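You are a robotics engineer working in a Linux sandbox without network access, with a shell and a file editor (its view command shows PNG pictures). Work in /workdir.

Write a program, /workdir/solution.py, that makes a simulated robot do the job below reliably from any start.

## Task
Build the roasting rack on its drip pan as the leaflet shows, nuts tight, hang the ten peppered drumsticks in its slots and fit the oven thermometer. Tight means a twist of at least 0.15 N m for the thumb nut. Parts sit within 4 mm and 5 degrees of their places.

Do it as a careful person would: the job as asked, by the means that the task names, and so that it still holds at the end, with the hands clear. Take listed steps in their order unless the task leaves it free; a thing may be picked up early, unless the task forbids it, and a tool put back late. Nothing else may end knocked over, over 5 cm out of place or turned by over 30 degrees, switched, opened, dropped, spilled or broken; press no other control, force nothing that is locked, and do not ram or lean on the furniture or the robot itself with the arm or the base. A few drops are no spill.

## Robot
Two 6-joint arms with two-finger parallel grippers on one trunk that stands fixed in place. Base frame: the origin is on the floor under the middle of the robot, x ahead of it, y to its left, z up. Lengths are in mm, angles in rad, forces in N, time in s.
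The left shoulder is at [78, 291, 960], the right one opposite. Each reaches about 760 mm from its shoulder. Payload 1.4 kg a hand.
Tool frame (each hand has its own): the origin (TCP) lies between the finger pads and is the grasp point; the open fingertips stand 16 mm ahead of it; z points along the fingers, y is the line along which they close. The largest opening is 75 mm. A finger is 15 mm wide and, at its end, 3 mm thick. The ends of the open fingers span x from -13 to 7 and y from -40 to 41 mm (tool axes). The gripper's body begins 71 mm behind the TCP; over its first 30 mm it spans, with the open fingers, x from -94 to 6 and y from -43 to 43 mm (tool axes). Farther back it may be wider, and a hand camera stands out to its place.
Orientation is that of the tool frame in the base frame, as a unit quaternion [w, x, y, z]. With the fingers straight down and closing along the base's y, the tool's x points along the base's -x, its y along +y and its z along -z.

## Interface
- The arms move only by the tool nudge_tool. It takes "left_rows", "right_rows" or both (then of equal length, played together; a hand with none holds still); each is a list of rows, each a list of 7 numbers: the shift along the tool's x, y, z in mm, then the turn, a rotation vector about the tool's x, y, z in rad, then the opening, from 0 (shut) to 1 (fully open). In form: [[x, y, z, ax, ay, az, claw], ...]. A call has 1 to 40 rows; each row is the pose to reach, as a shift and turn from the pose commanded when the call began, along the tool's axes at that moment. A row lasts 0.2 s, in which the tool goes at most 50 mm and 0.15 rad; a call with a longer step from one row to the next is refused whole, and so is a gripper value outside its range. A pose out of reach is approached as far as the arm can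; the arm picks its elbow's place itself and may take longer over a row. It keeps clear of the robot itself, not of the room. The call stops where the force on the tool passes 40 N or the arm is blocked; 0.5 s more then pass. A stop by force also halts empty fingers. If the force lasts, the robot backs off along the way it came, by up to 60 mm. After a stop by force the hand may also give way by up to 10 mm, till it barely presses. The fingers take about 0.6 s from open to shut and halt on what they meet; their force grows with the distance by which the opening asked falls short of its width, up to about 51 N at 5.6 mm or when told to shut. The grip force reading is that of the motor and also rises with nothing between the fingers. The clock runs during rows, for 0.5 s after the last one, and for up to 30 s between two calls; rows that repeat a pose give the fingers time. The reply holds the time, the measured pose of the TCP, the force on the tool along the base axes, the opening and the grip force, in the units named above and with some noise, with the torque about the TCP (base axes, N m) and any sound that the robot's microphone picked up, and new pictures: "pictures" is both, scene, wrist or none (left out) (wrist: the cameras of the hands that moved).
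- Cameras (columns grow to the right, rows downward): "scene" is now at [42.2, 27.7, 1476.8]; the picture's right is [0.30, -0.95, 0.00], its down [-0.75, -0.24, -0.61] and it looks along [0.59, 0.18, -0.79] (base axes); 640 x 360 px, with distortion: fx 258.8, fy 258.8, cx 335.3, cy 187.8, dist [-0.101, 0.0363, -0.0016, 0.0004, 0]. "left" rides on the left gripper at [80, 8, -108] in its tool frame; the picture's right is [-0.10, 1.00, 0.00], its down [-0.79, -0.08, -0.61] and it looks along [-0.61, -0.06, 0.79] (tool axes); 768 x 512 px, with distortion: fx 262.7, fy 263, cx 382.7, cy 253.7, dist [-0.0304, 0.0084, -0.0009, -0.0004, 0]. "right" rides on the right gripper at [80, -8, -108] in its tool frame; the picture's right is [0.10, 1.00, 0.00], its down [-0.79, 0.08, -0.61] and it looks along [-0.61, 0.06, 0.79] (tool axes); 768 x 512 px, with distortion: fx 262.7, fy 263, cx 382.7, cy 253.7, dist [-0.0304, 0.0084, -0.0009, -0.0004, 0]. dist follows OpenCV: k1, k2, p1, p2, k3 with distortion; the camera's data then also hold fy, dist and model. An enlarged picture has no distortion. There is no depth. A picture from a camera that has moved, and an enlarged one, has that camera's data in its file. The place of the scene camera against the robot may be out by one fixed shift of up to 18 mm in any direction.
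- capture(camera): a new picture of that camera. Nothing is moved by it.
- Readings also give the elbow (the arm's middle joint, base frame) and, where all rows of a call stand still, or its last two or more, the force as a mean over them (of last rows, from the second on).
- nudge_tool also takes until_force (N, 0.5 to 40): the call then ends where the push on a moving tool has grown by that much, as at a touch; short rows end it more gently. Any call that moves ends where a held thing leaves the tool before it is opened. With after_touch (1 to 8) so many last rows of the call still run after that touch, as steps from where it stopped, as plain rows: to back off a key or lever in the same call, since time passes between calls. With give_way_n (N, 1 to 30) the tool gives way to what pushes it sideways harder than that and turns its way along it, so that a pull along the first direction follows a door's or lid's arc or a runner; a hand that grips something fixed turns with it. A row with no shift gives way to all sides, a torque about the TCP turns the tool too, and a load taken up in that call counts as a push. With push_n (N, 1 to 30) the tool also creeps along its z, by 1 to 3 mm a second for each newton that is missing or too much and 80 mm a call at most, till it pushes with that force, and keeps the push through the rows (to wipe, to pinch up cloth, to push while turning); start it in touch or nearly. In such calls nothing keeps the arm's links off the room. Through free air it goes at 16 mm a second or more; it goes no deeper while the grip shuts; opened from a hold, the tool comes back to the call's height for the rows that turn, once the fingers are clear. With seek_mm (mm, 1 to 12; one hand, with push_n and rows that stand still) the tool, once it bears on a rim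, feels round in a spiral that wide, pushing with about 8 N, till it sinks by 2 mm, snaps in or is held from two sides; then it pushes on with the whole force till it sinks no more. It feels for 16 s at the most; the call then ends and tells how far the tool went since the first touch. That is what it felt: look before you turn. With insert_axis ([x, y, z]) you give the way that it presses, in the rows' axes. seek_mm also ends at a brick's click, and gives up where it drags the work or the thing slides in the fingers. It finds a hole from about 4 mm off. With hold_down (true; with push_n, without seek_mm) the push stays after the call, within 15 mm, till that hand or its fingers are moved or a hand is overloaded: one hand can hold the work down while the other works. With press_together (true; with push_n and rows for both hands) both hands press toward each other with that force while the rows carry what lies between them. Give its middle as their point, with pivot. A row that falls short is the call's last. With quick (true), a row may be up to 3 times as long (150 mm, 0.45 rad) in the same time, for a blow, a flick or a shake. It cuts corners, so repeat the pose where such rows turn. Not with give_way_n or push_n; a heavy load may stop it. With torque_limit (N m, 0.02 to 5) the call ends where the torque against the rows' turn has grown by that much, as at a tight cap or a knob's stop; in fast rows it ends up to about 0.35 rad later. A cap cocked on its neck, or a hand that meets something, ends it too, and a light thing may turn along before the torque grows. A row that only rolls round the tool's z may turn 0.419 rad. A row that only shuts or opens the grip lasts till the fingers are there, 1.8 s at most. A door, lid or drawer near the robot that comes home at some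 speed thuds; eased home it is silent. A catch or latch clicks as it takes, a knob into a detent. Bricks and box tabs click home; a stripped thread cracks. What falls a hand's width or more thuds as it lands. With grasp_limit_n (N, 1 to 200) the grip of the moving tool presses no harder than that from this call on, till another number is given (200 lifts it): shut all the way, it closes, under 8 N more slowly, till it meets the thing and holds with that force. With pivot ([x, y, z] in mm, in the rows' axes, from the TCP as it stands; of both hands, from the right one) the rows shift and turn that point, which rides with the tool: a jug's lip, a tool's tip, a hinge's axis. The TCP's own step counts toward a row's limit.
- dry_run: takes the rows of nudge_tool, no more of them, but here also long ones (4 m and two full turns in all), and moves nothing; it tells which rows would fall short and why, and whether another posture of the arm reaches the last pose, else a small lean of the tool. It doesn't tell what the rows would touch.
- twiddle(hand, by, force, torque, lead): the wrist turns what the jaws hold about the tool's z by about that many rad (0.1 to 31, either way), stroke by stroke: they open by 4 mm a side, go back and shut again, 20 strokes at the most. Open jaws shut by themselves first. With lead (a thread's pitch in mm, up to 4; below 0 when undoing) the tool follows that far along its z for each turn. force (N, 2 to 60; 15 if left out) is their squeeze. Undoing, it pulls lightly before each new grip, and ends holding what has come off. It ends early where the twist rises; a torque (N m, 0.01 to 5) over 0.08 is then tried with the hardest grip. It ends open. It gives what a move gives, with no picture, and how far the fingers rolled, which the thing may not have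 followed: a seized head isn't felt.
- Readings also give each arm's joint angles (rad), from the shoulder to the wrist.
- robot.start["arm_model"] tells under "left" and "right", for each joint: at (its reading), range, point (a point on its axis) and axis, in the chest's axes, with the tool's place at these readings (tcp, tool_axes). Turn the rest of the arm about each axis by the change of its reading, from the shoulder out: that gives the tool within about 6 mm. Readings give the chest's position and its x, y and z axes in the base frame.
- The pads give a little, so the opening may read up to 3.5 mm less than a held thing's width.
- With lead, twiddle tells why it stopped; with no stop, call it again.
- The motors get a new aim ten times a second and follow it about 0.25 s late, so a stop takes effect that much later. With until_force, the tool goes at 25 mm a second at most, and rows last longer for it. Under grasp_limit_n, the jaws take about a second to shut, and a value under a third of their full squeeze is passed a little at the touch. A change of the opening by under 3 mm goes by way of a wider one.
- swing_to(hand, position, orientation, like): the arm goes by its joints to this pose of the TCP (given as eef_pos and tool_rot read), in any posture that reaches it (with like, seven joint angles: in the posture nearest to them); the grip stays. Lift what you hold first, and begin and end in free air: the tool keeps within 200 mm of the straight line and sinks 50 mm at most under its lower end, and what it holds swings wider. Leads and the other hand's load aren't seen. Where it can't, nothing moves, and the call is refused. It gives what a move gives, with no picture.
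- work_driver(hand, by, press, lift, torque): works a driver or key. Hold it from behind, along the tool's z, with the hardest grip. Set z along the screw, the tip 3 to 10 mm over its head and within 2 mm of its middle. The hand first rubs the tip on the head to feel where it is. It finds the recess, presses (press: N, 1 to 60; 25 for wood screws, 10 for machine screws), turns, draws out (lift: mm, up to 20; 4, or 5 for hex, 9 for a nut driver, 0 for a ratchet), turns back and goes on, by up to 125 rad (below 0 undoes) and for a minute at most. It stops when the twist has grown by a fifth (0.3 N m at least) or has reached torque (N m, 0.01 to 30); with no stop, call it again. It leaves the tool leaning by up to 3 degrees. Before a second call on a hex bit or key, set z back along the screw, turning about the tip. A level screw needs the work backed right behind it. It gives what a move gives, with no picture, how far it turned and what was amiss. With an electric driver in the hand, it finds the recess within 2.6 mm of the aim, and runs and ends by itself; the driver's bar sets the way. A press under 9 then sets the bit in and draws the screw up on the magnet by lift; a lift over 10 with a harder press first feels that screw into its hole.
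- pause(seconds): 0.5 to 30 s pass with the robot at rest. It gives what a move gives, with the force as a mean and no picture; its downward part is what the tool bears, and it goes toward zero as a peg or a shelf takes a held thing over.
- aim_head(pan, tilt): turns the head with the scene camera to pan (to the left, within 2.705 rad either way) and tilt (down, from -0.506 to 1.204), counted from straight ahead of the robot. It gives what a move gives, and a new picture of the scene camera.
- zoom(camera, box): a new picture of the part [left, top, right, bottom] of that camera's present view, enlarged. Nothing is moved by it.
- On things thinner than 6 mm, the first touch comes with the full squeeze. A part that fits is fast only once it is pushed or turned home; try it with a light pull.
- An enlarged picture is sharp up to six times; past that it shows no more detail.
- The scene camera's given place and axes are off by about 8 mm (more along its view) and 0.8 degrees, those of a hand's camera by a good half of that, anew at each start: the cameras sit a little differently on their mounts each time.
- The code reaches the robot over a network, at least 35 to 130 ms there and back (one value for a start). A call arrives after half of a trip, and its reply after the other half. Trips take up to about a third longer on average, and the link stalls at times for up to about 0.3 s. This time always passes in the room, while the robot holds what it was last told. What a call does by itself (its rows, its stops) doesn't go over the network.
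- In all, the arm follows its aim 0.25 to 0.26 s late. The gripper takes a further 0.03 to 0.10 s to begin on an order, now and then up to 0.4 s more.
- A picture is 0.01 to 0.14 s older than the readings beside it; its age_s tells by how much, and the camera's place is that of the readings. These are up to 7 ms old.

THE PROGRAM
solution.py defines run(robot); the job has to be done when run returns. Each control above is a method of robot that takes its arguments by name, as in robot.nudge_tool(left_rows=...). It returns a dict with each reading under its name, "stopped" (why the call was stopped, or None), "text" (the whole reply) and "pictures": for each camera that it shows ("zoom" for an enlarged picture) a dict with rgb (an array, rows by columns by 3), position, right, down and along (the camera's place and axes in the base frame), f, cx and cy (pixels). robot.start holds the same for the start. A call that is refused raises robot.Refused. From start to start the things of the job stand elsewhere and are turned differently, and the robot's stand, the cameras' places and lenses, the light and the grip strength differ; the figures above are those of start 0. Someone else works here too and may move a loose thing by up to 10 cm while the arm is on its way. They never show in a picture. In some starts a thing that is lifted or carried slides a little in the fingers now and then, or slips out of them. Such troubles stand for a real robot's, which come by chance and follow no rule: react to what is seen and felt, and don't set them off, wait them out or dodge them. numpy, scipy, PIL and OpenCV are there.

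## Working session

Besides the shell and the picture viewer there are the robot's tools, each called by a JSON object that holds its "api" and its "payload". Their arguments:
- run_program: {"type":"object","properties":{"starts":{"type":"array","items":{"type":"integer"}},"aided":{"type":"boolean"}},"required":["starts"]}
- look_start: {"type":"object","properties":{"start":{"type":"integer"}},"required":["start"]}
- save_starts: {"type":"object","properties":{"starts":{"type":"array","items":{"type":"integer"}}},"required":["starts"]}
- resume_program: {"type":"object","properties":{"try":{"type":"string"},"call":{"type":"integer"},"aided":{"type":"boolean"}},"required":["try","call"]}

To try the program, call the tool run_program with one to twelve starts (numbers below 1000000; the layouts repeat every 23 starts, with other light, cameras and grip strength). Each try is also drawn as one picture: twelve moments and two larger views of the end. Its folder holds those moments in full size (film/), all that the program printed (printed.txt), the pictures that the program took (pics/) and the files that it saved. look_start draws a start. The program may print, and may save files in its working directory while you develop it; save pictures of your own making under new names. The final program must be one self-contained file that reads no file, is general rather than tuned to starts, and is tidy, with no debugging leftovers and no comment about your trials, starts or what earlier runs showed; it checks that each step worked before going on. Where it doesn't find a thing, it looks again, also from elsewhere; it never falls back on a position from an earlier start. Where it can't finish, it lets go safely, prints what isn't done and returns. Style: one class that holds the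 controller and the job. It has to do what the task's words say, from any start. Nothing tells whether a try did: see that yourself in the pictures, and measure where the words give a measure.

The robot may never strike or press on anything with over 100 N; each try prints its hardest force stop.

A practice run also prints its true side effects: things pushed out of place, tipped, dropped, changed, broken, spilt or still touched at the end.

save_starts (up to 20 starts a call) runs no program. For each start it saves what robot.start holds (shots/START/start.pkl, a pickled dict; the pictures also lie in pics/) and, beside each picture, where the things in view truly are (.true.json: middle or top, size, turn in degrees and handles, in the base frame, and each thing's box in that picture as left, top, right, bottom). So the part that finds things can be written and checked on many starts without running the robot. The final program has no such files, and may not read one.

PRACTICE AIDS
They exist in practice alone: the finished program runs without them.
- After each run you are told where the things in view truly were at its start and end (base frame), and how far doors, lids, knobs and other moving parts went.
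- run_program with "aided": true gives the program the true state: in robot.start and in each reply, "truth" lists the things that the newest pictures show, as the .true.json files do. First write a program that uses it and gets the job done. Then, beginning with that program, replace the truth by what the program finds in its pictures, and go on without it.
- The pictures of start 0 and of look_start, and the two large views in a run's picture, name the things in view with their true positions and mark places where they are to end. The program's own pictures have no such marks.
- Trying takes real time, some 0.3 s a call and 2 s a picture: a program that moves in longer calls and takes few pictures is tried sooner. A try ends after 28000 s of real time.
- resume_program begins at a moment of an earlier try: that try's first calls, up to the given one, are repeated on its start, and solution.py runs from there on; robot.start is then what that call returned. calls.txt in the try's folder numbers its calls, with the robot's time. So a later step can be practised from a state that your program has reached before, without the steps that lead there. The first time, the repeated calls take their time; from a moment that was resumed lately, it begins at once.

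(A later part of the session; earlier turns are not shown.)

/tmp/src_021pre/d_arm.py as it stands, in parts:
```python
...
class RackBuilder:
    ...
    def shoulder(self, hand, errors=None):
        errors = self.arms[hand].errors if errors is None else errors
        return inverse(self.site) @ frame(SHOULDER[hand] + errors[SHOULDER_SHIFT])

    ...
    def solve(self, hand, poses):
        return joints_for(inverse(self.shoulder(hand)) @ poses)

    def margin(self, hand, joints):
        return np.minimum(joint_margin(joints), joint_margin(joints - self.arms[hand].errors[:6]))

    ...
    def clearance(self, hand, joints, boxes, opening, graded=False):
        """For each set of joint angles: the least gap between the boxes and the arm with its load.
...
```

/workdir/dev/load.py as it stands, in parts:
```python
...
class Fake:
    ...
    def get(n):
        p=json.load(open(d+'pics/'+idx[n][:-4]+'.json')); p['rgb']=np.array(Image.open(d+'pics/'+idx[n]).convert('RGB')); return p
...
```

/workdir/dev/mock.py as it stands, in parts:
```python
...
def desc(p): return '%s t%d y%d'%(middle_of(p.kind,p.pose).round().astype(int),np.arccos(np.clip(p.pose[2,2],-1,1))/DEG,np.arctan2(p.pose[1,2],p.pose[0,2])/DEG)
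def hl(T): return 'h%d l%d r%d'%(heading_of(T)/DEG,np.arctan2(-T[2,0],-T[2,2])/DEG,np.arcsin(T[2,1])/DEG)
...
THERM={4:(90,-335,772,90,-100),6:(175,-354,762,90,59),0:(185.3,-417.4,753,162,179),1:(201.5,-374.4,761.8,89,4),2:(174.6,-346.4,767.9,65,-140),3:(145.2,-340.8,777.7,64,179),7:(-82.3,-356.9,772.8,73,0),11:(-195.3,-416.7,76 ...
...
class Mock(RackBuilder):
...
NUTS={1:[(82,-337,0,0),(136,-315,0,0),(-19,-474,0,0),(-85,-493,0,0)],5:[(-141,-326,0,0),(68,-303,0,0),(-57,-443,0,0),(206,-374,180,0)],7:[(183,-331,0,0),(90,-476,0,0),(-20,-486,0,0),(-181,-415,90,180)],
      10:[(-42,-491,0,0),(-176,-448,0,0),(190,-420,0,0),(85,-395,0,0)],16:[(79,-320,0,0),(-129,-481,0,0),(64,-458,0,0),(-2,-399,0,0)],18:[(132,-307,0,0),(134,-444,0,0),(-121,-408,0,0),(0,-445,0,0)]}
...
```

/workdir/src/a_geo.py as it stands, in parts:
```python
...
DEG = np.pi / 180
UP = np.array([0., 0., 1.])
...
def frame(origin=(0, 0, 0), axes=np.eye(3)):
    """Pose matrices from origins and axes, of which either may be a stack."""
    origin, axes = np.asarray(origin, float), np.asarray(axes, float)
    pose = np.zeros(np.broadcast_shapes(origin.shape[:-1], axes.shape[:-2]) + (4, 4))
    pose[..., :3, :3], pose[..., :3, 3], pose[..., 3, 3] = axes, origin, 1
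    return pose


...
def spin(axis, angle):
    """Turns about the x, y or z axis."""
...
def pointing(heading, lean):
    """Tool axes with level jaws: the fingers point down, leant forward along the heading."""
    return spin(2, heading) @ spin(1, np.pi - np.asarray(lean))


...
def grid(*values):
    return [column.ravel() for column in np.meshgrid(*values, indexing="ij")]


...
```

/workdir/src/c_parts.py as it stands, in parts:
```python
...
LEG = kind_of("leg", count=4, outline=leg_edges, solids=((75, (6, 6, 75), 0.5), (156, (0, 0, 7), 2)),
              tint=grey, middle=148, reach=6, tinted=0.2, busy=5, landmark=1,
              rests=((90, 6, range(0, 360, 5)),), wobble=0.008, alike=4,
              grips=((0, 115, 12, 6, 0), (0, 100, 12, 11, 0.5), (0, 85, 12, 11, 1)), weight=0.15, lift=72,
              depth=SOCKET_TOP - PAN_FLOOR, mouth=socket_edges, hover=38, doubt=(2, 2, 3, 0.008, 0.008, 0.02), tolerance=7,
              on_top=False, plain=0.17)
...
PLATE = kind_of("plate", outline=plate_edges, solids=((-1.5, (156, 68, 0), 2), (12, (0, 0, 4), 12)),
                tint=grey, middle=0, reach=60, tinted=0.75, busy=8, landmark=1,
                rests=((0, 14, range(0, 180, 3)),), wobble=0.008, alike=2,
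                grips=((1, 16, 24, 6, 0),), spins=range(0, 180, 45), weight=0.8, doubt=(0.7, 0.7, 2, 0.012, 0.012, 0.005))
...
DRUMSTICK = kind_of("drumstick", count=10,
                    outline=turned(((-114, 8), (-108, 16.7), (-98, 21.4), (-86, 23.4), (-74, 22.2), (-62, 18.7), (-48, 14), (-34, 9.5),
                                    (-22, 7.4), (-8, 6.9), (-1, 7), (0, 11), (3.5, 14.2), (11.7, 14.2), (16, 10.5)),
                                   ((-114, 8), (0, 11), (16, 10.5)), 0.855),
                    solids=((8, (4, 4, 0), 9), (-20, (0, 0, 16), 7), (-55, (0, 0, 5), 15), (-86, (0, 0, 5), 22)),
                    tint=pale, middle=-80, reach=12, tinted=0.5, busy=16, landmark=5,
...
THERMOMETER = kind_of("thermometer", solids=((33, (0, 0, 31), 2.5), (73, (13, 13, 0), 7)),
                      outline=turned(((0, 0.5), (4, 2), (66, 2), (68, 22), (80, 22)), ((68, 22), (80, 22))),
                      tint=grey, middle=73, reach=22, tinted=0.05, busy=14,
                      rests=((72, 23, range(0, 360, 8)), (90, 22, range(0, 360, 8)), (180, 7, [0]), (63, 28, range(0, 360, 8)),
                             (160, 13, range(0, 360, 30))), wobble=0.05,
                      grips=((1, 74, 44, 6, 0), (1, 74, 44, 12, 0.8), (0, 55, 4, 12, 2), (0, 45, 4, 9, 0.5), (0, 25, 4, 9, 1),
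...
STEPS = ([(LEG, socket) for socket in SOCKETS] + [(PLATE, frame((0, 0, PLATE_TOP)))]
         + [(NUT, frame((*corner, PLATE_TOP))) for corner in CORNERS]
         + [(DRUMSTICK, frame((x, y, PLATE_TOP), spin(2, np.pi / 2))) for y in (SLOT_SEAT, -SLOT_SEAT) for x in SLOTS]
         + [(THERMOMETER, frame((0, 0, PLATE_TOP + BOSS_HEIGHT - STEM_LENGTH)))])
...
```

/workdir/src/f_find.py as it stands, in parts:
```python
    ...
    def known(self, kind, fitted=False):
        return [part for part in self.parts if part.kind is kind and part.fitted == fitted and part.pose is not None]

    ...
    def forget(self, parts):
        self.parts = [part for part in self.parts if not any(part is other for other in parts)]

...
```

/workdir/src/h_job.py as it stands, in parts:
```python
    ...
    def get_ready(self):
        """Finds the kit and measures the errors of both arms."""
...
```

```bash
cd /workdir/dev; cat dbg.py; cat mock.py
```

```text
import pickle, base64, zlib, time, traceback, os
np.set_printoptions(precision=1,suppress=True,linewidth=170)
LAY={0: [440, 495, 635, -286], 1: [440, 395, 609, -346], 2: [440, 495, 635, -196], 3: [440, 395, 619, -311], 4: [440, 445, 530, -255], 5: [490, 495, 289, -444], 6: [390, 395, 541, -346], 7: [390, 495, 269, -222], 8: [490, 395, 669, -457], 9: [490, 395, 657, -372], 10: [490, 345, 781, -470], 11: [490, 345, 324, -424], 12: [490, 295, 326, -383], 13: [490, 395, 496, -505], 14: [440, 345, 269, -382], 15: [490, 295, 571, -380], 16: [490, 345, 766, -437], 17: [490, 395, 683, -329], 18: [390, 445, 606, -130], 19: [490, 345, 670, -356], 20: [440, 395, 568, -503], 21: [490, 395, 338, -317], 22: [390, 445, 557, -348]}
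LAST=['']
def _logged(f):
    def g(*a,**k):
        r=f(*a,**k); LAST[0]='%d %.2f'%(r.hits,r.share); return r
    return g
fit_edges=_logged(fit_edges); refit=_logged(refit)
class TimeUp(BaseException): pass
class Debug(RackBuilder):
    cap=1e9; keeping=True
    def layout(s):
        k=np.array([v for nm in('plate','therm') for v in ([t['centre'] for t in s.truth if nm in t['name']]+[[np.nan]*3])[0][:2]])
        n=min(LAY,key=lambda n:np.nansum(np.abs(k-LAY[n]))); return n if np.nansum(np.abs(k-LAY[n]))<6 else -1
    def __init__(s,robot):
        s.n=0; s.t=0; s.tag=''; s.pending=[]; s.logf=open('log.txt','w'); os.makedirs('v',exist_ok=True); s.truth={}; s.true_pan=None
        if robot.start['t']<1:
            RackBuilder.__init__(s,robot)
            for t in s.truth:
                if 'plate' in t['name']: s.true_pan=np.array([t['centre'][0],t['centre'][1]-365,0])
        s.robot=robot; s.troubles=(Trouble,robot.Refused)
        for st in RESUME:
            st=pickle.loads(zlib.decompress(base64.b64decode(st)))
            if all(np.linalg.norm(st['arms'][h].read[:3,3]-robot.start[h+'_eef_pos'])<1.5 for h in HANDS) and abs(st['t']-robot.start['t'])<60:
                s.__dict__.update(st); s.note(robot.start); s.say('resumed at',s.n)
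                for p in s.parts: p.kind=globals()[p.kind.upper()]
                break
        else:
            assert not RESUME or robot.start['t']<1,'no state'
    def say(s,*a):
        print('[%d %.0fs]'%(s.n,s.t),*a,file=s.logf,flush=True)
    def note(s,r):
        s.t=r.get('t',s.t)
        if r.get('truth'): s.truth=r['truth']
        return RackBuilder.note(s,r)
    def call(s,control,**k):
        s.flush()
        if s.t>s.cap: raise TimeUp
        try: r=RackBuilder.call(s,control,**k)
        except s.robot.Refused as e: s.say('  REFUSED',control,str(e)[:200]); raise
        s.n+=1
        extra=[l[:230] for l in r['text'].split('\n') if l and not l.startswith(('t:','left_','right_','chest','head','left joints allow','right joints allow','picture','Picture'))]
        if control not in('capture','zoom','aim_head') and (r.get('stopped') or extra): s.say('  !',control,extra or r.get('stopped'))
        return r
    def keep(s,v,cam):
        if s.keeping: s.pending.append((v,cam,s.n,s.tag))
        return v
    def flush(s):
        for v,cam,n,tag in s.pending:
            d=dict(png=cv2.imencode('.jpg',v.image[...,::-1],[1,95])[1],focal=v.focal,centre=v.centre,pose=v.pose,cam=cam,tag=tag,t=s.t,gains=s.gains[cam],mask=None if v.mask is None else cv2.imencode('.png',v.mask)[1])
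            if cam in HANDS: a=s.arms[cam]; d.update(tool=s.tool(cam),width=a.width,hold=None if a.part is None else (a.part.kind.name,inverse(s.tool(cam))@s.held(cam)))
            d['parts']=[(p.kind.name,p.pose) for p in s.parts if p.pose is not None]; d['extra']=getattr(v,'extra',[])
            pickle.dump(d,open('v/%04d.pkl'%n,'wb'))
        s.pending=[]
    def mark(s,kind,pose):
        if s.pending: s.pending[-1][0].extra=getattr(s.pending[-1][0],'extra',[])+[(kind.name,pose)]
    def picture(s,c): return s.keep(RackBuilder.picture(s,c),c)
    def enlarged(s,c,*a,**k): return s.keep(RackBuilder.enlarged(s,c,*a,**k),c)
    def panorama(s,*a,**k): return s.keep(RackBuilder.panorama(s,*a,**k),'scene')
    def desc(s,k,p): return '%s t%.0f y%.0f'%(middle_of(k,p).round(1),np.arccos(np.clip(p[2,2],-1,1))/DEG,np.arctan2(p[1,2],p[0,2])/DEG)
    def hl(s,T): return 'h%d l%d r%d'%(heading_of(T)/DEG,np.arctan2(-T[2,0],-T[2,2])/DEG,np.arcsin(T[2,1])/DEG)
    def overview(s,kinds):
        RackBuilder.overview(s,kinds)
        for k in kinds: s.say('stock',k.name,' '.join(s.desc(k,p.pose) for p in s.known(k)))
    def take_stock(s,view,kind,spots):
        m=s.missing(kind); RackBuilder.take_stock(s,view,kind,spots)
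        if m!=s.missing(kind) and view.image.shape[1]==768: s.say('  hand found',kind.name,s.desc(kind,s.parts[-1].pose))
    def balance(s,c,v): RackBuilder.balance(s,c,v); s.say('gains',c,(s.gains[c]*100).round())
    def follow_pan(s,m): RackBuilder.follow_pan(s,m); p=inverse(s.mat); s.say('PAN',m[:2,3],'%.2f'%(turn_of(m[:3,:3])[2]/DEG),'total',p[:2,3],'%.2f'%(turn_of(p[:3,:3])[2]/DEG))
    def face(s,p): return s.keep(RackBuilder.face(s,p),'scene')
    def reclaim(s,k,g): s.say('  reclaim?'); RackBuilder.reclaim(s,k,g)
    def aim_hand(s,p,*a):
        h=RackBuilder.aim_hand(s,p,*a); s.say('  aim_hand',np.round(p),h); return h
    def fit(s,kind,place):
        s.tag=kind.name; s.say('STEP',kind.name,place[:3,3]); RackBuilder.fit(s,kind,place)
    def pick_up(s,move):
        part=move.part
        s.say('PICK',move.hand,part.kind.name,s.desc(part.kind,part.pose),'at',move.height,'d%.0f'%np.linalg.norm(placed(part.pose,[move.height*UP])[0]-move.tool[:3,3]),s.hl(move.tool),'->',move.place[:3,3].round(),'t%d'%(np.arccos(np.clip(move.place[2,2],-1,1))/DEG),s.hl(move.end))
        r=RackBuilder.pick_up(s,move); s.rep(move.hand,'  picked %s'%r); return r
    def close_look(s,hand,part):
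        r=RackBuilder.close_look(s,hand,part); s.say('  close',r,s.desc(part.kind,part.pose)); return r
    def check_hold(s,hand,*a,**k):
        h=inverse(s.tool(hand))@s.held(hand); v=RackBuilder.check_hold(s,hand,*a,**k); p=s.arms[hand].hold; d=difference(p,h); kind=s.arms[hand].part.kind
        s.mark(kind,s.tool(hand)@p); s.say('  hold',LAST[0],d[:3],d[3:]/DEG,'w',s.arms[hand].width,'tilt %.1f'%(np.arccos(np.clip((s.tool(hand)@p)[2,2],-1,1))/DEG)); return v
    def straightened(s,hand,goal,tool):
        r=RackBuilder.straightened(s,hand,goal,tool); s.say('  straight',s.hl(tool),'->',s.hl(r),'askew %.1f'%(np.arccos(min(1,(r@s.arms[hand].hold)[2,2]))/DEG),'kn',knuckle_of(s.arms[hand].hold)); return r
    def plumb(s,hand,tool,a,b,*r,**k):
        A=s.arms[hand]; pt=A.hold[:,3]; p0=((s.tool(hand)-tool)@pt)[:3]
        RackBuilder.plumb(s,hand,tool,a,b,*r,**k)
        if b<a: s.say('  plumb %.0f>%.0f'%(a,b),'aim',(tool@pt)[:2],'from',p0,'to',((s.tool(hand)-tool)@pt)[:3],'F',A.force.round())
    def sight_mouth(s,hand,view,place):
        p=RackBuilder.sight_mouth(s,hand,view,place); s.say('  mouth',LAST[0],(p-place)[:3,3])
        if s.pending: s.pending[-1][0].extra=[('mouth '+s.arms[hand].part.kind.name,p)]
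        return p
    def true(s,name,near=None):
        out=[(placed(s.mat,[np.array(t['centre'])-s.true_pan])[0].round(1).tolist(),t['yaw'],t['tilt']) for t in s.truth if name in t['name']] if s.true_pan is not None else []
        return out if near is None else sorted(out,key=lambda o:np.linalg.norm(o[0]-near))[:1]
    def sight_plate(s,hand,view):
        pose=s.held(hand); r=RackBuilder.sight_plate(s,hand,view); p=s.held(hand); d=difference(p,pose); s.mark(PLATE,p)
        s.say('  plate',LAST[0],p[:3,3],(turn_of(p[:3,:3])/DEG*100).round()/100,'moved',d[:3],d[3:]/DEG,'top %.1f'%(r[:,2].max()-923)); return r
    def sight_fitted(s,part,camera,view):
        f=RackBuilder.sight_fitted(s,part,camera,view); s.mark(part.kind,f.pose); d=difference(f.pose,part.pose)
        s.say('  fitted',part.kind.name,camera,'%.2f'%f.score,f.pose[:3,3],'off',d[:3],d[3:]/DEG,'TRUE',s.true(part.kind.name,part.pose[:3,3])); return f
    def learn_errors(s,hand,slopes,fit):
        T=s.tool(hand); RackBuilder.learn_errors(s,hand,slopes,fit); d=difference(s.tool(hand),T)
        s.say('  look',hand,fit.hits,'%.2f'%fit.share,d[:3],d[3:]/DEG)
    def look(s,hand,*a,**k):
        v=RackBuilder.look(s,hand,*a,**k)
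        if not v.matched: s.say('  look',hand,'UNMATCHED')
        return v
    def settle(s,hand,goal,tol,tips=((0,0,10),),**k):
        n=s.n; RackBuilder.settle(s,hand,goal,tol,tips,**k)
        if tol and s.n-n>1: s.say('  settle',s.n-n,(placed(s.tool(hand),tips)-placed(goal,tips))[0])
    def recover(s):
        tb=traceback.format_exc().split('\n'); s.say('RECOVER',tb[-2],[l.split(', in ')[-1] for l in tb if ', in ' in l]); RackBuilder.recover(s)
    def stroke_plan(s,nut,seat):
        p=RackBuilder.stroke_plan(s,nut,seat); s.say('  strokes',p.hand,'lean %d from %d span %d'%(p.lean/DEG,p.first/DEG,(p.first-p.last)/DEG)); return p
    def run_down(s,plan,nut):
        s.rounds=[]; z=nut.pose[2,3]
        try: RackBuilder.run_down(s,plan,nut)
        finally: s.say('  run %.1f>%.1f'%(z,nut.pose[2,3]),len(s.rounds)//2,' | '.join(s.rounds[::2][:2]+s.rounds[::2][-5:]))
    def test_stroke(s,plan,nut,idle=None):
        s.rounds=[]; r=RackBuilder.test_stroke(s,plan,nut,idle); s.say('  test','idle' if idle is None else (r[-1]-idle[len(r)-1]).round(2),'z %.2f'%(nut.pose[2,3]-PLATE_TOP),'drift',plan.drift[:2],' | '.join(s.rounds[:-1])); return r
    def lay_nearer(s,hand):
        RackBuilder.lay_nearer(s,hand); s.say('  laid at',s.desc(DRUMSTICK,s.arms[hand].source))
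    def go_round(s,plan,start,end,step,**k):
        RackBuilder.go_round(s,plan,start,end,step,**k); a=s.arms[plan.hand]; tool=s.tool(plan.hand)
        aside=np.linalg.norm((tool - nut_holds(shifted(plan.seat,plan.drift), heading_of(tool), plan.lean))[:2] @ [-2, 0, 9, 1])
        s.rounds.append('T%d l%.0f a%.0f w%.0f'%(a.torque[2]*100,(heading_of(tool)-end+np.pi)%(2*np.pi)/DEG-180,aside,a.width))
    def rep(s,hand,tag,goal=None):
        a=s.arms[hand]; T=s.tool(hand); d=None if goal is None else difference(T,goal)
        s.say(tag,hand,T[:3,3],*(() if goal is None else ('off',d[:3],d[3:]/DEG)),'F',a.force,'w',a.width)
    def checkpoint(s,name):
        s.call('pause',seconds=0.5)
        st={k:v for k,v in s.__dict__.items() if k not in('robot','logf','pending','truth','troubles','cap')}
        for p in s.parts: p.kind=p.kind.name
        blob=pickle.dumps(st)
        for p in s.parts: p.kind=globals()[p.kind.upper()]
        open('cp_%s.txt'%name,'w').write(base64.b64encode(zlib.compress(blob)).decode()); s.say('CHECKPOINT',name,s.n)
    def steps(s,steps):
        for kind,place in steps:
            if not s.done(kind,place): s.insist(s.fit,kind,place)
def run(robot):
    t0=time.time(); s=Debug(robot)
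    try: experiment(s)
    except TimeUp: s.say('TIME UP')
    except Exception:
        s.say(traceback.format_exc()); print(traceback.format_exc()[-300:])
    s.flush(); s.say('END real %.0f cpu %.0f'%(time.time()-t0,time.process_time()))
from load import *
def desc(p): return '%s t%d y%d'%(middle_of(p.kind,p.pose).round().astype(int),np.arccos(np.clip(p.pose[2,2],-1,1))/DEG,np.arctan2(p.pose[1,2],p.pose[0,2])/DEG)
def hl(T): return 'h%d l%d r%d'%(heading_of(T)/DEG,np.arctan2(-T[2,0],-T[2,2])/DEG,np.arcsin(T[2,1])/DEG)
PANS={0:(440,130),1:(440,30),2:(440,130),3:(440,30),4:(440,80),5:(490,130),6:(390,30),7:(390,130),8:(490,30),9:(490,30),10:(490,-20),11:(490,-20),12:(490,-70),13:(490,30),14:(440,-20),15:(490,-70),16:(490,-20),17:(490,30),18:(390,80),19:(490,-20)}
class MockRobot:
    class Refused(Exception): pass
    def __init__(s):
        s.start=pickle.load(open('/workdir/shots/0/start.pkl','rb')); s.t=0; s.n=0; s.w={h:75. for h in HANDS}; s.between={h:0 for h in HANDS}; s.seated=lambda:False
        s.pose={h:frame(s.start[h+'_eef_pos'],Rotation.from_quat(np.roll(s.start[h+'_tool_rot'],-1)).as_matrix()) for h in HANDS}
    def reply(s):
        r=dict(t=s.t,stopped=None,text=''); s.n+=1
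        for h in HANDS:
            r.update({h+'_eef_pos':s.pose[h][:3,3],h+'_tool_rot':np.roll(Rotation.from_matrix(s.pose[h][:3,:3]).as_quat(),1),h+'_gripper_width':s.w[h],h+'_ft_force':[0,0,0],h+'_wrist_torque':[0,0,0.5*(20<s.w[h]<25)]})
        return r
    def nudge_tool(s,**k):
        json.dumps(k)
        for h in HANDS:
            rows=k.get(h+'_rows')
            if rows:
                rows=np.array(rows); assert len(rows)<=40 and np.isfinite(rows).all()
                w=max(rows[-1,6]*75,s.between[h]); s.t+=0.2*len(rows)+0.6+0.8*(abs(w-s.w[h])>1)
                s.pose[h]=s.pose[h]@frame(rows[-1,:3],turn(rows[-1,3:6])); s.w[h]=w
        r=s.reply()
        if 'torque_limit' in k and s.seated(): r['stopped']='torque'
        return r
    def pause(s,seconds): s.t+=seconds; return s.reply()
    def swing_to(s,**k): json.dumps(k); return s.reply()
import load;  load.friction_play=lambda t:0*t; load.load_lead=lambda j,l:0*j
THERM={4:(90,-335,772,90,-100),6:(175,-354,762,90,59),0:(185.3,-417.4,753,162,179),1:(201.5,-374.4,761.8,89,4),2:(174.6,-346.4,767.9,65,-140),3:(145.2,-340.8,777.7,64,179),7:(-82.3,-356.9,772.8,73,0),11:(-195.3,-416.7,762,93,-156),12:(-151.3,-283.5,771.7,91,69),14:(-144,-364,777.7,64,-8),16:(303,-428,763,73,-13),18:(191.9,-188.4,761.9,92,137)}
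LEAF={0:(231,-28,8),1:(275,-4,-2.5),3:(231,-52,-1),5:(235,0,-4),6:(247,-60,3.5),7:(231,-28,-2.5),9:(267,-64,11),11:(267,0,-16),12:(223,-68,-1),14:(275,-36,-1),16:(243,-32,8),18:(207,4,2)}
def leaf(v): x,y,a=LEAF.get(v.n,(225,-30,0)); return frame((x,y,742),spin(2,a*DEG)@spin(1,-60*DEG))
load.find_leaflet=leaf
class Mock(RackBuilder):
    quiet=False
    def __init__(s,n,nuts=()):
        RackBuilder.__init__(s,MockRobot()); s.n=n; s.nuts=nuts; s.pics=0; s.picks={}
        for a in s.arms.values(): a.errors[18:24]=0
    def say(s,*a):
        if not s.quiet: print('   [%ds]'%s.robot.t,*a)
    def find_site(s): s.pics+=1; s.site=frame((*PANS[s.n],0)); s.leaflet=leaf(s)
    def balance(s,*a): pass
    def face(s,p): s.pics+=1; return Record(pose=frame((-400,0,1480)))
    def sight_mouth(s,h,v,p): s.pics+=1; return p
    def calibrate(s,h): pass
    def look(s,h,*a,**k): s.pics+=1
    def survey(s,p): s.pics+=2; return Record()
    def sight_plate(s,h,v): s.pics+=1; p=s.held(h); return placed(p,HOLES*np.sign(p[0,0]))
    def sight_fitted(s,part,c,v): s.pics+=1; return Record(score=1,pose=part.pose)
    def close_look(s,h,p,*a,**k): s.pics+=2; return True
    def check_hold(s,*a,**k): s.pics+=2; return Record(pose=s.camera(a[0]))
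    def tighten(s,nut,goal):
        t=s.robot.t; p=s.stroke_plan(nut,goal)
        RackBuilder.tighten(s,nut,goal); s.say('   strokes',p.hand,'lean %d from %d span %d'%(p.lean/DEG,p.first/DEG,(p.first-p.last)/DEG),'%ds'%(s.robot.t-t))
    def reclaim(s,*a): s.pics+=3
    def recover(s):
        import traceback; s.say('RECOVER',traceback.format_exc().split('\n')[-2],[l.split(', in ')[-1] for l in traceback.format_exc().split('\n') if ', in ' in l]); RackBuilder.recover(s)
    def overview(s,kinds):
        def add(k,p): s.parts.append(Record(kind=k,pose=p,fitted=False,tight=False,allowance=0))
        if PLATE in kinds:
            add(PLATE,frame((0,365,764.5))); add(POST,frame((116,-367,750)))
            for x in(-35,30):
                for y in(-335,-400): add(LEG,frame((x,y,750)))
            for x in(-141,-65,-3,73,134):
                for k in(-1,1): add(DRUMSTICK,posed(DRUMSTICK,np.array([x,k*232,768.5]),spin(2,-k*np.pi/2)@spin(1,93*DEG)))
        if THERMOMETER in kinds and s.missing(THERMOMETER):
            t=[t for t in truth0(s.n) if 'therm' in t['name']][0]; A=spin(2,(t['yaw']+180)*DEG)@spin(1,t['tilt']*DEG)
            q=THERM.get(s.n)
            add(THERMOMETER,posed(THERMOMETER,np.array(q[:3]),spin(2,q[4]*DEG)@spin(1,q[3]*DEG)) if q else frame(np.array(t['centre'])-[*PANS[s.n],0]-40*A[:,2],A))
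        if NUT in kinds and s.missing(NUT):
            rs=np.random.default_rng(s.n); nuts=list(s.nuts)
            for p in pickle.load(open('/workdir/dev/nuts.pkl','rb')).get(s.n,[]) if not nuts else (): add(NUT,p)
            while s.missing(NUT):
                x,y,t,yaw=nuts.pop() if nuts else (rs.uniform(-190,200),rs.uniform(-500,-295),rs.choice([0,0,90,90,180]),rs.uniform(0,360))
                g=750 if abs(x)<170 and abs(y)<440 else 740
                if s.nuts or distances(np.array([[x,y,g+10.]]),s.boxes(skip=('ground',)))[0]>25: add(NUT,posed(NUT,np.array([x,y,g+{0:10,180:5,90:12}[t]]),spin(2,yaw*DEG)@spin(1,t*DEG)))
    def pick_up(s,move):
        s.robot.between[move.hand]=move.width-1; part=move.part; s.picks[part.kind.name]=s.picks.get(part.kind.name,0)+1
        if part.kind.name in SHOW: s.say('pick',move.hand,part.kind.name,desc(part),'at',move.height,hl(move.tool),'->',(move.place[:3,3]).round(),'t%d'%(np.arccos(move.place[2,2])/DEG),hl(move.end))
        return RackBuilder.pick_up(s,move)
    def draw_back(s,h): s.robot.between[h]=23 if s.parts and any(p.kind is NUT and p.fitted and not p.tight for p in s.parts) else 0; RackBuilder.draw_back(s,h)
    def test_stroke(s,plan,*a): s.robot.between[plan.hand]=23; return RackBuilder.test_stroke(s,plan,*a)
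SHOW=('nut','drumstick','thermometer')
NUTS={1:[(82,-337,0,0),(136,-315,0,0),(-19,-474,0,0),(-85,-493,0,0)],5:[(-141,-326,0,0),(68,-303,0,0),(-57,-443,0,0),(206,-374,180,0)],7:[(183,-331,0,0),(90,-476,0,0),(-20,-486,0,0),(-181,-415,90,180)],
      10:[(-42,-491,0,0),(-176,-448,0,0),(190,-420,0,0),(85,-395,0,0)],16:[(79,-320,0,0),(-129,-481,0,0),(64,-458,0,0),(-2,-399,0,0)],18:[(132,-307,0,0),(134,-444,0,0),(-121,-408,0,0),(0,-445,0,0)]}
if __name__=='__main__':
  for n in map(int,sys.argv[1:]):
    t=time.time(); b=Mock(n,NUTS.get(n,())); print(n,PANS[n])
    b.work()
    print('   sim %ds calls %d pics %d cpu %ds'%(b.robot.t,b.robot.n,b.pics,time.time()-t),b.picks,flush=True)
```

```bash
cd /workdir/dev; export OMP_NUM_THREADS=1; cat > t102.py <<'E'
from mock import *
import mock
mock.THERM[16]=(307,-424,762,73,-13)
n=16
b=Mock(n,NUTS.get(n,())); b.quiet=True; b.get_ready()
b.forget(b.known(LEG)+b.known(DRUMSTICK)+b.known(PLATE))
for k,pl in STEPS[:-1]: b.parts.append(Record(kind=k,pose=pl,fitted=True,tight=True,allowance=0))
th=b.known(THERMOMETER)[0]; print(n,desc(th),'tip',th.pose[:3,3],'sh',b.shoulder('right')[:3,3])
boxes=b.boxes(skip=(th,))
for height,depth in ((4,13),(6,12),(8,11),(8,13),(14,12),(20,12),(26,12),(32,12)):
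  for tilt in (0,-10,10,-20,20,-30,30):
    about,lean=grid(np.arange(0,360,5)*DEG,np.arange(0,360,2.5)*DEG)
    loc=frame(height*UP,spin(0,tilt*DEG)@pointing(0*about,lean))@frame(-depth*UP)
    tools=th.pose@frame(axes=spin(2,about))@loc
    tools=tools[(tools[:,2,2]<-0.1)&(np.abs(tools[:,2,1])<0.72)]
    j=b.solve('right',tools); m=b.margin('right',j); ok=m>0
    if not ok.any(): continue
    tools,j,m=tools[ok],j[ok],m[ok]
    c=b.clearance('right',j,boxes,20,graded=True)
    out=[]
    for least in (0.3,1,2):
        k=np.argmax(np.where(c>least,m,-1))
        if c[k]>least: out.append('c%.1f m%.3f %s'%(c[k],m[k],hl(tools[k])))
    if out: print(height,depth,tilt,' | '.join(out))
E
timeout 300 python t102.py; grep -n "thermometer" ../runs/020_start62/log.txt | tail -20 | cut -c1-220
```

```text
16 [ 307 -424  762] t73 y-13 tip [ 238.98 -408.3   740.66] sh [-430. -280.  960.]
14 12 -10 c0.3 m0.009 h-3 l49 r-2
20 12 -30 c0.4 m0.132 h13 l52 r-16 | c1.0 m0.069 h14 l52 r-12
26 12 -20 c0.9 m0.044 h1 l50 r-24
26 12 -30 c0.5 m0.133 h13 l52 r-21 | c1.2 m0.077 h13 l52 r-16
26 12 30 c0.4 m0.071 h-38 l48 r25
32 12 -20 c0.7 m0.035 h0 l51 r-37 | c1.3 m0.004 h0 l50 r-33
32 12 -30 c0.4 m0.206 h12 l50 r-42 | c1.2 m0.150 h12 l50 r-34 | c2.3 m0.018 h13 l50 r-21
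32 12 30 c0.5 m0.104 h-38 l45 r38 | c1.5 m0.011 h-38 l45 r29
467:[1257 2628s]   fitted thermometer scene 0.08 [  2.8   5.1 872.9] off [2.8 5.1 6.9] [-0.2 -0.1 -0. ] TRUE [([324.0, -389.0, 780.0], 48.0, 180)]
468:[1265 2630s] stock thermometer [203.   92.1 762. ] t90 y-79
469:[1265 2630s] PICK left thermometer [203.   92.1 762. ] t90 y-79 at 8.0 d11 h100 l-19 r-29 -> [-120.  343.  772.] t90 h89 l-19 r0
473:[1270 2668s] RECOVER <run_path>.Trouble: no thermometer is within reach ['insist', 'fit_with_checkpoints', 'fit', 'fit', 'push_in', 'bring', 'next_move', 'clearing_move']
474:[1273 2677s] STEP thermometer [  0.   0. 866.]
476:[1276 2679s]   fitted thermometer scene 0.07 [  3.4  -3.8 873. ] off [ 3.4 -3.8  7. ] [ 0.7 -0.2 -0. ] TRUE [([324.0, -389.0, 780.0], 48.0, 180)]
477:[1284 2681s] stock thermometer 
480:[1288 2695s]   hand found thermometer [ 321.4 -391.5  746.8] t179 y-171
481:[1288 2695s] RECOVER <run_path>.Trouble: no thermometer is within reach ['insist', 'fit_with_checkpoints', 'fit', 'fit', 'push_in', 'bring', 'next_move', 'clearing_move']
482:[1291 2703s] STEP thermometer [  0.   0. 866.]
484:[1294 2705s]   fitted thermometer scene 0.08 [  2.9   3.8 874.2] off [2.9 3.8 8.2] [-0.3 -0.1  0. ] TRUE [([324.0, -389.0, 780.0], 48.0, 180)]
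485:[1302 2707s] stock thermometer 
488:[1306 2722s]   hand found thermometer [-51.8 -70.8 920.1] t160 y87
489:[1306 2722s] PICK left thermometer [-51.8 -70.8 920.1] t160 y87 at 45.0 d9 h-79 l40 r4 -> [-120.  343.  772.] t90 h89 l-30 r0
491:[1309 2754s] RECOVER <run_path>.Trouble: a thermometer is no longer where it was ['insist', 'fit_with_checkpoints', 'fit', 'fit', 'push_in', 'bring', 'pick_up', 'pick_up', 'close_look', 'close_look']
492:[1312 2764s] STEP thermometer [  0.   0. 866.]
494:[1315 2766s]   fitted thermometer scene 0.07 [  3.1  -3.4 873.5] off [ 3.1 -3.4  7.5] [ 0.   0.1 -0. ] TRUE [([324.0, -389.0, 780.0], 48.0, 180)]
495:[1323 2768s] stock thermometer 
510:[1350 2822s]   hand found thermometer [ 311.3 -386.5  752.8] t157 y163
511:[1350 2822s] RECOVER <run_path>.Trouble: no thermometer is within reach ['insist', 'fit_with_checkpoints', 'fit', 'fit', 'push_in', 'bring', 'next_move', 'clearing_move']
```

```bash
cd /workdir/dev; grep -n "STEP thermometer" ../runs/020_start62/log.txt | head -3; awk 'NR>=425 && NR<=467' ../runs/020_start62/log.txt | cut -c1-200; cat t90.py
```

```text
442:[1194 2492s] STEP thermometer [  0.   0. 866.]
448:[1209 2545s] STEP thermometer [  0.   0. 866.]
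453:[1222 2560s] STEP thermometer [  0.   0. 866.]
[1157 2428s]   settle 2 [ 0.4 -0.4 -0.7]
[1164 2437s]   fitted drumstick scene 0.36 [-107.2  -41.4  908. ] off [0.8 3.1 1. ] [ 0.7 -0.1 -9.9] TRUE [([-106.0, -40.0, 858.0], 28.0, 0)]
[1165 2442s]   aim_hand [-108.  -44.  915.] right
[1166 2442s]   look right 142 0.66 [-0.9 -0.1 -0.4] [-0.1  0.1  0.3]
[1167 2442s]   fitted drumstick right 0.37 [-107.5  -41.4  908.2] off [0.5 3.1 1.2] [-0.2  0.7  4.5] TRUE [([-106.0, -40.0, 858.0], 28.0, 0)]
[1167 2442s] RECOVER <run_path>.Trouble: a drumstick sits 3.4 mm off its place ['insist', 'fit_with_checkpoints', 'fit', 'fit', 'hang_drumstick', 'confirm']
[1170 2448s] STEP drumstick [-108.   -44.5  907. ]
[1170 2448s] PICK left drumstick [-108.4  -41.7  828.2] t1 y19 at 8.0 d11 h-45 l29 r0 -> [-108.  -44.  907.] t0 h-45 l29 r0
[1174 2456s]   look left 140 0.58 [-0.9  0.6 -0.9] [ 0.3  0.1 -0.2]
[1175 2456s]   fitted drumstick left 0.48 [-108.8  -37.4  909.4] off [-1.3  4.1  1.2] [-0.5 -0.4  3.1] TRUE [([-106.0, -40.0, 858.0], 28.0, 0)]
[1175 2456s]   close True [-109.   -38.4  829.4] t1 y74
[1179 2466s]   settle 3 [1.2 0.4 0.2]
[1181 2470s]   picked True left [-111.5  -34.7  930.8] F [-4.1  6.4 -5.4] w 26.5
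[1183 2471s]   look left 103 0.61 [-0.6  0.  -0.5] [ 0.1  0.  -0.2]
[1186 2479s]   settle 3 [-0.6  1.5  0.6]
[1193 2490s]   fitted drumstick scene 0.30 [-107.8  -42.8  907.3] off [0.2 1.7 0.3] [0.5 0.1 7.2] TRUE [([-106.0, -44.0, 858.0], 30.0, 0)]
[1194 2492s] CHECKPOINT hung 1194
[1194 2492s] STEP thermometer [  0.   0. 866.]
[1194 2492s] PICK right thermometer [ 306.3 -423.6  762.9] t71 y-13 at 30.8 d12 h20 l47 r-34 -> [-156.  207.  772.] t90 h59 l50 r0
[1198 2524s]   look right UNMATCHED
[1199 2524s]   close True [ 306.3 -425.2  760.9] t73 y-13
[1203 2536s]   settle 3 [ 2.2 -0.   3.5]
[1204 2537s] RECOVER <run_path>.Trouble: the fingers shut to 0.0 mm on a thermometer ['insist', 'fit_with_checkpoints', 'fit', 'fit', 'push_in', 'bring', 'pick_up', 'pick_up']
[1209 2545s] STEP thermometer [  0.   0. 866.]
[1209 2545s]   reclaim?
[1212 2547s]   fitted thermometer scene 0.08 [  2.9   4.3 873.1] off [2.9 4.3 7.1] [-0.2 -0.3  0. ] TRUE [([324.0, -389.0, 780.0], 48.0, 180)]
[1220 2549s] stock thermometer [ 325.4 -386.5  746.9] t179 y130
[1220 2549s] RECOVER <run_path>.Trouble: no thermometer is within reach ['insist', 'fit_with_checkpoints', 'fit', 'fit', 'push_in', 'bring', 'next_move', 'clearing_move']
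[1222 2560s] STEP thermometer [  0.   0. 866.]
[1222 2560s]   reclaim?
[1225 2561s]   fitted thermometer scene 0.07 [  2.8   3.  874.1] off [2.8 3.  8.1] [-0.1 -0.1  0. ] TRUE [([324.0, -389.0, 780.0], 48.0, 180)]
[1233 2563s] stock thermometer [ 305.5 -377.5  761.9] t91 y154
[1233 2563s] RECOVER <run_path>.Trouble: no thermometer is within reach ['insist', 'fit_with_checkpoints', 'fit', 'fit', 'push_in', 'bring', 'next_move', 'clearing_move']
[1235 2574s] STEP thermometer [  0.   0. 866.]
[1235 2574s]   reclaim?
[1238 2576s]   fitted thermometer scene 0.08 [  3.6   4.7 872.8] off [3.6 4.7 6.8] [-0.2 -0.1 -0. ] TRUE [([324.0, -389.0, 780.0], 48.0, 180)]
[1246 2578s] stock thermometer [ 49.5  60.7 929. ] t91 y-81
[1246 2578s] PICK left thermometer [ 49.5  60.7 929. ] t91 y-81 at 45.0 d9 h-81 l8 r29 -> [-155.  210.  750.] t72 h59 l28 r0
[1250 2616s]   look left 79 0.51 [ 0.2  0.1 -0.1] [ 0.1 -0.1  0.1]
[1251 2616s] RECOVER <run_path>.Trouble: a thermometer is no longer where it was ['insist', 'fit_with_checkpoints', 'fit', 'fit', 'push_in', 'bring', 'pick_up', 'pick_up', 'close_look', 'close_look']
[1254 2626s] STEP thermometer [  0.   0. 866.]
[1254 2626s]   reclaim?
[1257 2628s]   fitted thermometer scene 0.08 [  2.8   5.1 872.9] off [2.8 5.1 6.9] [-0.2 -0.1 -0. ] TRUE [([324.0, -389.0, 780.0], 48.0, 180)]
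from load import *
run=sys.argv[1]; ims=[]
for n in sys.argv[2:]:
    v=V(run,int(n)); print(v.image.shape); ims.append(drawn(v))
cv2.imwrite('/tmp/a.png',ims[0][...,::-1])
```

```bash
cd /workdir/dev; export OMP_NUM_THREADS=1; cat > t102.py <<'E'
from mock import *
import mock
mock.THERM[16]=(306.5,-424,762.5,72,-13)
n=16
b=Mock(n,NUTS.get(n,())); b.quiet=True; b.get_ready()
b.forget(b.known(LEG)+b.known(DRUMSTICK)+b.known(PLATE))
for k,pl in STEPS[:-1]: b.parts.append(Record(kind=k,pose=pl,fitted=True,tight=True,allowance=0))
th=b.known(THERMOMETER)[0]; print(n,desc(th),'tip',th.pose[:3,3],'sh',b.shoulder('right')[:3,3])
boxes=b.boxes(skip=(th,))
for height,depth,dx in ((8,11,5),(10,11,5),(10,12,4),(12,12,4),(14,12,3),(14,11,4),(12,14,2),(16,14,0),(20,14,0)):
  for tilt in (0,-10,-20):
    about,lean=grid(np.arange(0,360,2.5)*DEG,np.arange(0,360,2.5)*DEG)
    loc=frame(height*UP,spin(0,tilt*DEG)@pointing(0*about,lean))@frame((dx,0,-depth))
    tools=th.pose@frame(axes=spin(2,about))@loc
    tools=tools[(tools[:,2,2]<-0.1)&(np.abs(tools[:,2,1])<0.72)]
    j=b.solve('right',tools); m=b.margin('right',j); ok=m>-0.03
    if not ok.any(): continue
    tools,j,m=tools[ok],j[ok],m[ok]
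    c=b.clearance('right',j,boxes,12,graded=True)
    out=[]
    for least in (-1,0.3,1):
        k=np.argmax(np.where(c>least,m,-1))
        if c[k]>least: out.append('c%.1f m%.3f %s'%(c[k],m[k],hl(tools[k])))
    if out: print(height,depth,dx,tilt,' | '.join(out))
E
timeout 300 python t102.py; sed -n 150,190p ../src/a_geo.py
```

```text
16 [ 306 -424  762] t72 y-12 tip [ 238.85 -408.38  739.94] sh [-430. -280.  960.]
12 14 2 0 c-0.9 m0.017 h-11 l48 r4
12 14 2 -10 c-0.9 m0.087 h-3 l50 r-3 | c0.6 m0.008 h-2 l48 r0
12 14 2 -20 c-0.9 m0.128 h4 l50 r-10
16 14 0 0 c-1.0 m0.050 h-11 l50 r4
16 14 0 -10 c-0.7 m0.097 h-6 l51 r-12 | c0.3 m0.037 h-4 l49 r-5
16 14 0 -20 c-0.5 m0.182 h1 l51 r-24 | c0.4 m0.131 h2 l50 r-19 | c1.3 m0.072 h3 l49 r-15
20 14 0 0 c-0.5 m0.012 h-10 l50 r7
20 14 0 -10 c-0.7 m0.069 h-5 l51 r-10 | c0.3 m0.003 h-3 l50 r-3 | c1.1 m-0.013 h-4 l49 r-7
20 14 0 -20 c-0.5 m0.171 h0 l51 r-31 | c0.4 m0.132 h0 l50 r-26 | c1.3 m0.084 h1 l49 r-21

def eased(count):
    """Shares of a way that is gone in about this many rows, with a gentle start and end."""
    return np.r_[0.4, np.arange(1, count) + 0.2, count, count + 0.4] / (count + 0.4)


def over_pan(points):
    return (np.abs(points[..., :2]) < np.add(PAN_HALF, 15)).all(-1)


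def link_frames(joints):
    """The frames of the six links and the tool, from the shoulder."""
    frames, pose = [], np.eye(4)
    for k in range(6):
        pose = pose @ frame(JOINT_OFFSETS[k], spin(JOINT_AXES[k], joints[..., k]))
        frames.append(pose)
    return frames + [pose @ frame(TOOL_OFFSET)]


def joints_for(tool):
    """The joint angles for tool poses given from the shoulder; NaN where out of reach."""
    wrist = tool[..., :3, 3] - tool[..., :3, :3] @ TOOL_OFFSET
    swing = np.arctan2(wrist[..., 1], wrist[..., 0])
    axes = spin(2, -swing) @ tool[..., :3, :3]
    pitch = (np.arctan2(axes[..., 0, 2], axes[..., 2, 2]) + np.pi / 4) % (2 * np.pi) - np.pi / 4
    out = np.hypot(wrist[..., 0], wrist[..., 1]) - 20 - 74 * np.sin(pitch)
    height = wrist[..., 2] - 74 * np.cos(pitch)
    cosine = (out ** 2 + height ** 2 - 264 ** 2 - FOREARM ** 2) / (2 * 264 * FOREARM)
    bend = np.arccos(np.where(np.abs(cosine) <= 1, cosine, np.nan))
    upper = np.arctan2(out, height) - np.arctan2(FOREARM * np.sin(bend), 264 + FOREARM * cosine)
    elbow = bend + FOREARM_BEND
    return np.stack([swing, upper, elbow, pitch - upper - elbow, -np.arcsin(np.clip(axes[..., 1, 2], -1, 1)),
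                     np.arctan2(axes[..., 1, 0], axes[..., 1, 1])], -1)


def joint_margin(joints):
    """How far the joints are from their ends; near full stretch, 100 mm of reach to spare count as 1 rad."""
    spare = 0.645 * ((joints[..., 2] - FOREARM_BEND) ** 2 - 0.04)
    return np.nan_to_num(np.minimum(np.minimum(joints - JOINT_LOW, JOINT_HIGH - joints).min(-1), spare), nan=-1)
```

```bash
cd /workdir/dev; grep -h -B6 "no free way" ../runs/020_start*/log.txt | cut -c1-230 | head -70; cat ed.py
```

```text
[1143 2403s]   look right UNMATCHED
[1147 2410s] PICK left thermometer [-120.  -330.   771.8] t90 y90 at 74.0 d6 h-90 l20 r0 -> [-120.  111.  750.] t72 h-90 l2 r0
[1150 2441s]   look left 35 0.90 [-0.6  3.3 -0.6] [ 0.2 -0.1 -0.1]
[1151 2441s]   close True [-122.7 -324.8  772. ] t90 y90
[1155 2453s]   settle 3 [-0.   1.1 -2.1]
[1157 2458s]   picked True left [-125.  -318.8  849.6] F [-1.6  4.4 -0.7] w 42.1
[1157 2458s] RECOVER <run_path>.Trouble: no free way for the left arm ['insist', 'fit_with_checkpoints', 'fit', 'fit', 'push_in', 'bring', 'set_down', 'travel', 'route', 'route']
[1165 2486s] STEP thermometer [  0.   0. 866.]
[1165 2486s] PICK left thermometer [-122.7 -324.8  772. ] t90 y90 at 74.0 d6 h-90 l20 r0 -> [-85. 120. 750.] t72 h-60 l2 r0
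[1169 2519s]   look left UNMATCHED
[1170 2519s]   close True [-120.1 -328.8  771.8] t90 y90
[1173 2528s]   settle 2 [-0.1 -0.5  0.2]
[1175 2533s]   picked True left [-122.5 -324.8  850.6] F [-8.1 14.8 -1.7] w 42.1
[1175 2533s] RECOVER <run_path>.Trouble: no free way for the left arm ['insist', 'fit_with_checkpoints', 'fit', 'fit', 'push_in', 'bring', 'set_down', 'travel', 'route', 'route']
--
[674 1468s]   run 907.3>906.2 T15 l1 a9 w22 | T4 l1 a7 w22 BACK T-3 l0 a1 w42 | T-11 l0 a1 w42
[676 1473s]   settle 2 [ 0.3 -0.3 -0.4]
[679 1478s]   test 0.29 T38 l3 a1 w22
[684 1485s]   fitted nut scene 0.57 [-142.    44.3  907.2] off [ 1.  -0.7  0.2] [ 0. -0. -0.] TRUE []
[684 1485s] STEP nut [-143.  -45.  907.]
[684 1485s] PICK right nut [-194.1  -85.6  749.7] t1 y131 at 10.0 d14 h115 l-10 r0 -> [-143.  -45.  913.] t0 h-59 l-9 r0
[684 1485s] RECOVER <run_path>.Trouble: no free way for the right arm ['insist', 'fit_with_checkpoints', 'fit', 'fit', 'push_in', 'bring', 'pick_up', 'pick_up', 'travel', 'route', 'route']
[686 1492s] STEP nut [-143.  -45.  907.]
[686 1492s] PICK right nut [-194.1  -85.6  749.7] t1 y131 at 10.0 d14 h115 l-10 r0 -> [-143.  -45.  913.] t0 h-59 l-9 r0
[686 1492s] RECOVER <run_path>.Trouble: no free way for the right arm ['insist', 'fit_with_checkpoints', 'fit', 'fit', 'push_in', 'bring', 'pick_up', 'pick_up', 'travel', 'route', 'route']
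[688 1499s] STEP nut [-143.  -45.  907.]
[688 1499s] PICK right nut [-194.1  -85.6  749.7] t1 y131 at 10.0 d14 h115 l-10 r0 -> [-143.  -45.  913.] t0 h-59 l-9 r0
[688 1499s] RECOVER <run_path>.Trouble: no free way for the right arm ['insist', 'fit_with_checkpoints', 'fit', 'fit', 'push_in', 'bring', 'pick_up', 'pick_up', 'travel', 'route', 'route']
[690 1508s] STEP nut [-143.  -45.  907.]
[690 1508s] PICK right nut [-194.1  -85.6  749.7] t1 y131 at 10.0 d14 h115 l-10 r0 -> [-143.  -45.  913.] t0 h-59 l-9 r0
[690 1508s] RECOVER <run_path>.Trouble: no free way for the right arm ['insist', 'fit_with_checkpoints', 'fit', 'fit', 'push_in', 'bring', 'pick_up', 'pick_up', 'travel', 'route', 'route']
[692 1514s] STEP nut [-143.  -45.  907.]
[692 1514s] PICK right nut [-194.1  -85.6  749.7] t1 y131 at 10.0 d14 h115 l-10 r0 -> [-143.  -45.  913.] t0 h-59 l-9 r0
[692 1514s] RECOVER <run_path>.Trouble: no free way for the right arm ['insist', 'fit_with_checkpoints', 'fit', 'fit', 'push_in', 'bring', 'pick_up', 'pick_up', 'travel', 'route', 'route']
[694 1522s] STEP nut [-143.  -45.  907.]
[694 1522s] PICK right nut [-194.1  -85.6  749.7] t1 y131 at 10.0 d14 h115 l-10 r0 -> [-143.  -45.  913.] t0 h-59 l-9 r0
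[694 1522s] RECOVER <run_path>.Trouble: no free way for the right arm ['insist', 'fit_with_checkpoints', 'fit', 'fit', 'push_in', 'bring', 'pick_up', 'pick_up', 'travel', 'route', 'route']
[696 1532s] STEP nut [-143.  -45.  907.]
[696 1532s] PICK right nut [-194.1  -85.6  749.7] t1 y131 at 10.0 d14 h115 l-10 r0 -> [-143.  -45.  913.] t0 h-59 l-9 r0
[696 1532s] RECOVER <run_path>.Trouble: no free way for the right arm ['insist', 'fit_with_checkpoints', 'fit', 'fit', 'push_in', 'bring', 'pick_up', 'pick_up', 'travel', 'route', 'route']
--
[987 2203s]   close True [-142.8 -230.7  768.3] t93 y87
[990 2212s]   settle 2 [-0.8 -0.5  0.5]
[992 2218s]   picked True right [-143.4 -219.3  932. ] F [ 0.2  0.8 -4.3] w 25.8
[993 2218s]   look right 121 0.69 [0.7 0.  0.7] [ 0.1 -0.2  0. ]
[993 2218s]   hold 96 0.70 [ 2.8 -0.3 -1.9] [ 0.1 24.   0.2] w 25.8 tilt 24.0
[993 2218s]   straight h45 l29 r0 -> h44 l43 r0 askew 0.1 kn [-0.5 -0.3  6.7]
[993 2218s] RECOVER <run_path>.Trouble: no free way for the right arm ['insist', 'fit_with_checkpoints', 'fit', 'fit', 'hang_drumstick', 'glide', 'travel', 'route', 'route']
--
[1014 2255s]   look right 116 0.59 [ 0.1 -1.2 -0.5] [-0.3 -0.1  0. ]
[1015 2255s]   close True [-139.6 -229.7  767.8] t94 y89
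[1019 2266s]   picked True right [-139.6 -219.2  929.7] F [-0.9  1.7 -4.9] w 26.0
[1020 2266s]   look right 126 0.69 [0.4 0.  0.6] [ 0.  -0.1  0. ]
[1020 2266s]   hold 94 0.70 [ 2.4 -0.2 -2.3] [-0.6 22.   0.8] w 26.0 tilt 21.9
[1020 2266s]   straight h22 l29 r0 -> h22 l41 r0 askew 0.1 kn [-0.1 -0.3  6.5]
[1020 2266s] RECOVER <run_path>.Trouble: no free way for the right arm ['insist', 'fit_with_checkpoints', 'fit', 'fit', 'hang_drumstick', 'glide', 'travel', 'route', 'route']
--
[1042 2300s]   close True [  -4.6 -232.5  768.2] t94 y86
[1045 2308s]   settle 2 [ 0.2 -1.  -0.2]
[1047 2314s]   picked True right [  -3.9 -221.4  931.4] F [-0.2  0.8 -4.3] w 25.8
[1048 2314s]   look right 142 0.68 [0.5 0.1 1.1] [ 0.1 -0.2  0.1]
[1048 2314s]   hold 99 0.71 [ 2.3 -0.1 -1.9] [-0.3 23.6  0.4] w 25.8 tilt 23.4
[1048 2314s]   straight h45 l29 r0 -> h44 l43 r0 askew 0.1 kn [-1.4 -0.1  7.3]
[1048 2314s] RECOVER <run_path>.Trouble: no free way for the right arm ['insist', 'fit_with_checkpoints', 'fit', 'fit', 'hang_drumstick', 'glide', 'travel', 'route', 'route']
--
[1061 2343s]   look right 105 0.56 [ 0.2 -3.5  1.2] [-0.2 -0.  -0. ]
[1062 2343s]   close True [ -66.  -231.5  767.1] t94 y93
[1066 2354s]   picked True right [ -68.5 -221.8  927.4] F [-4.3  1.3 -5. ] w 26.0
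[1067 2354s]   look right 124 0.64 [0.4 0.2 0.8] [ 0.1 -0.1  0.1]
[1067 2354s]   hold 84 0.65 [ 1.7 -0.1 -2. ] [-0.1 18.8  0.1] w 26.0 tilt 18.6
def sub(f,a,b,cnt=1):
    f='/workdir/src/'+f if '/' not in f else f
    s=open(f).read(); assert a in s,(f,a); open(f,'w').write(s.replace(a,b) if cnt==0 else s.replace(a,b,cnt))
def swap(f,start,end,new):
    f='/workdir/src/'+f if '/' not in f else f
    s=open(f).read(); i=s.index(start); j=s.index(end,i+1) if end else len(s); open(f,'w').write(s[:i]+new+s[j:])
```

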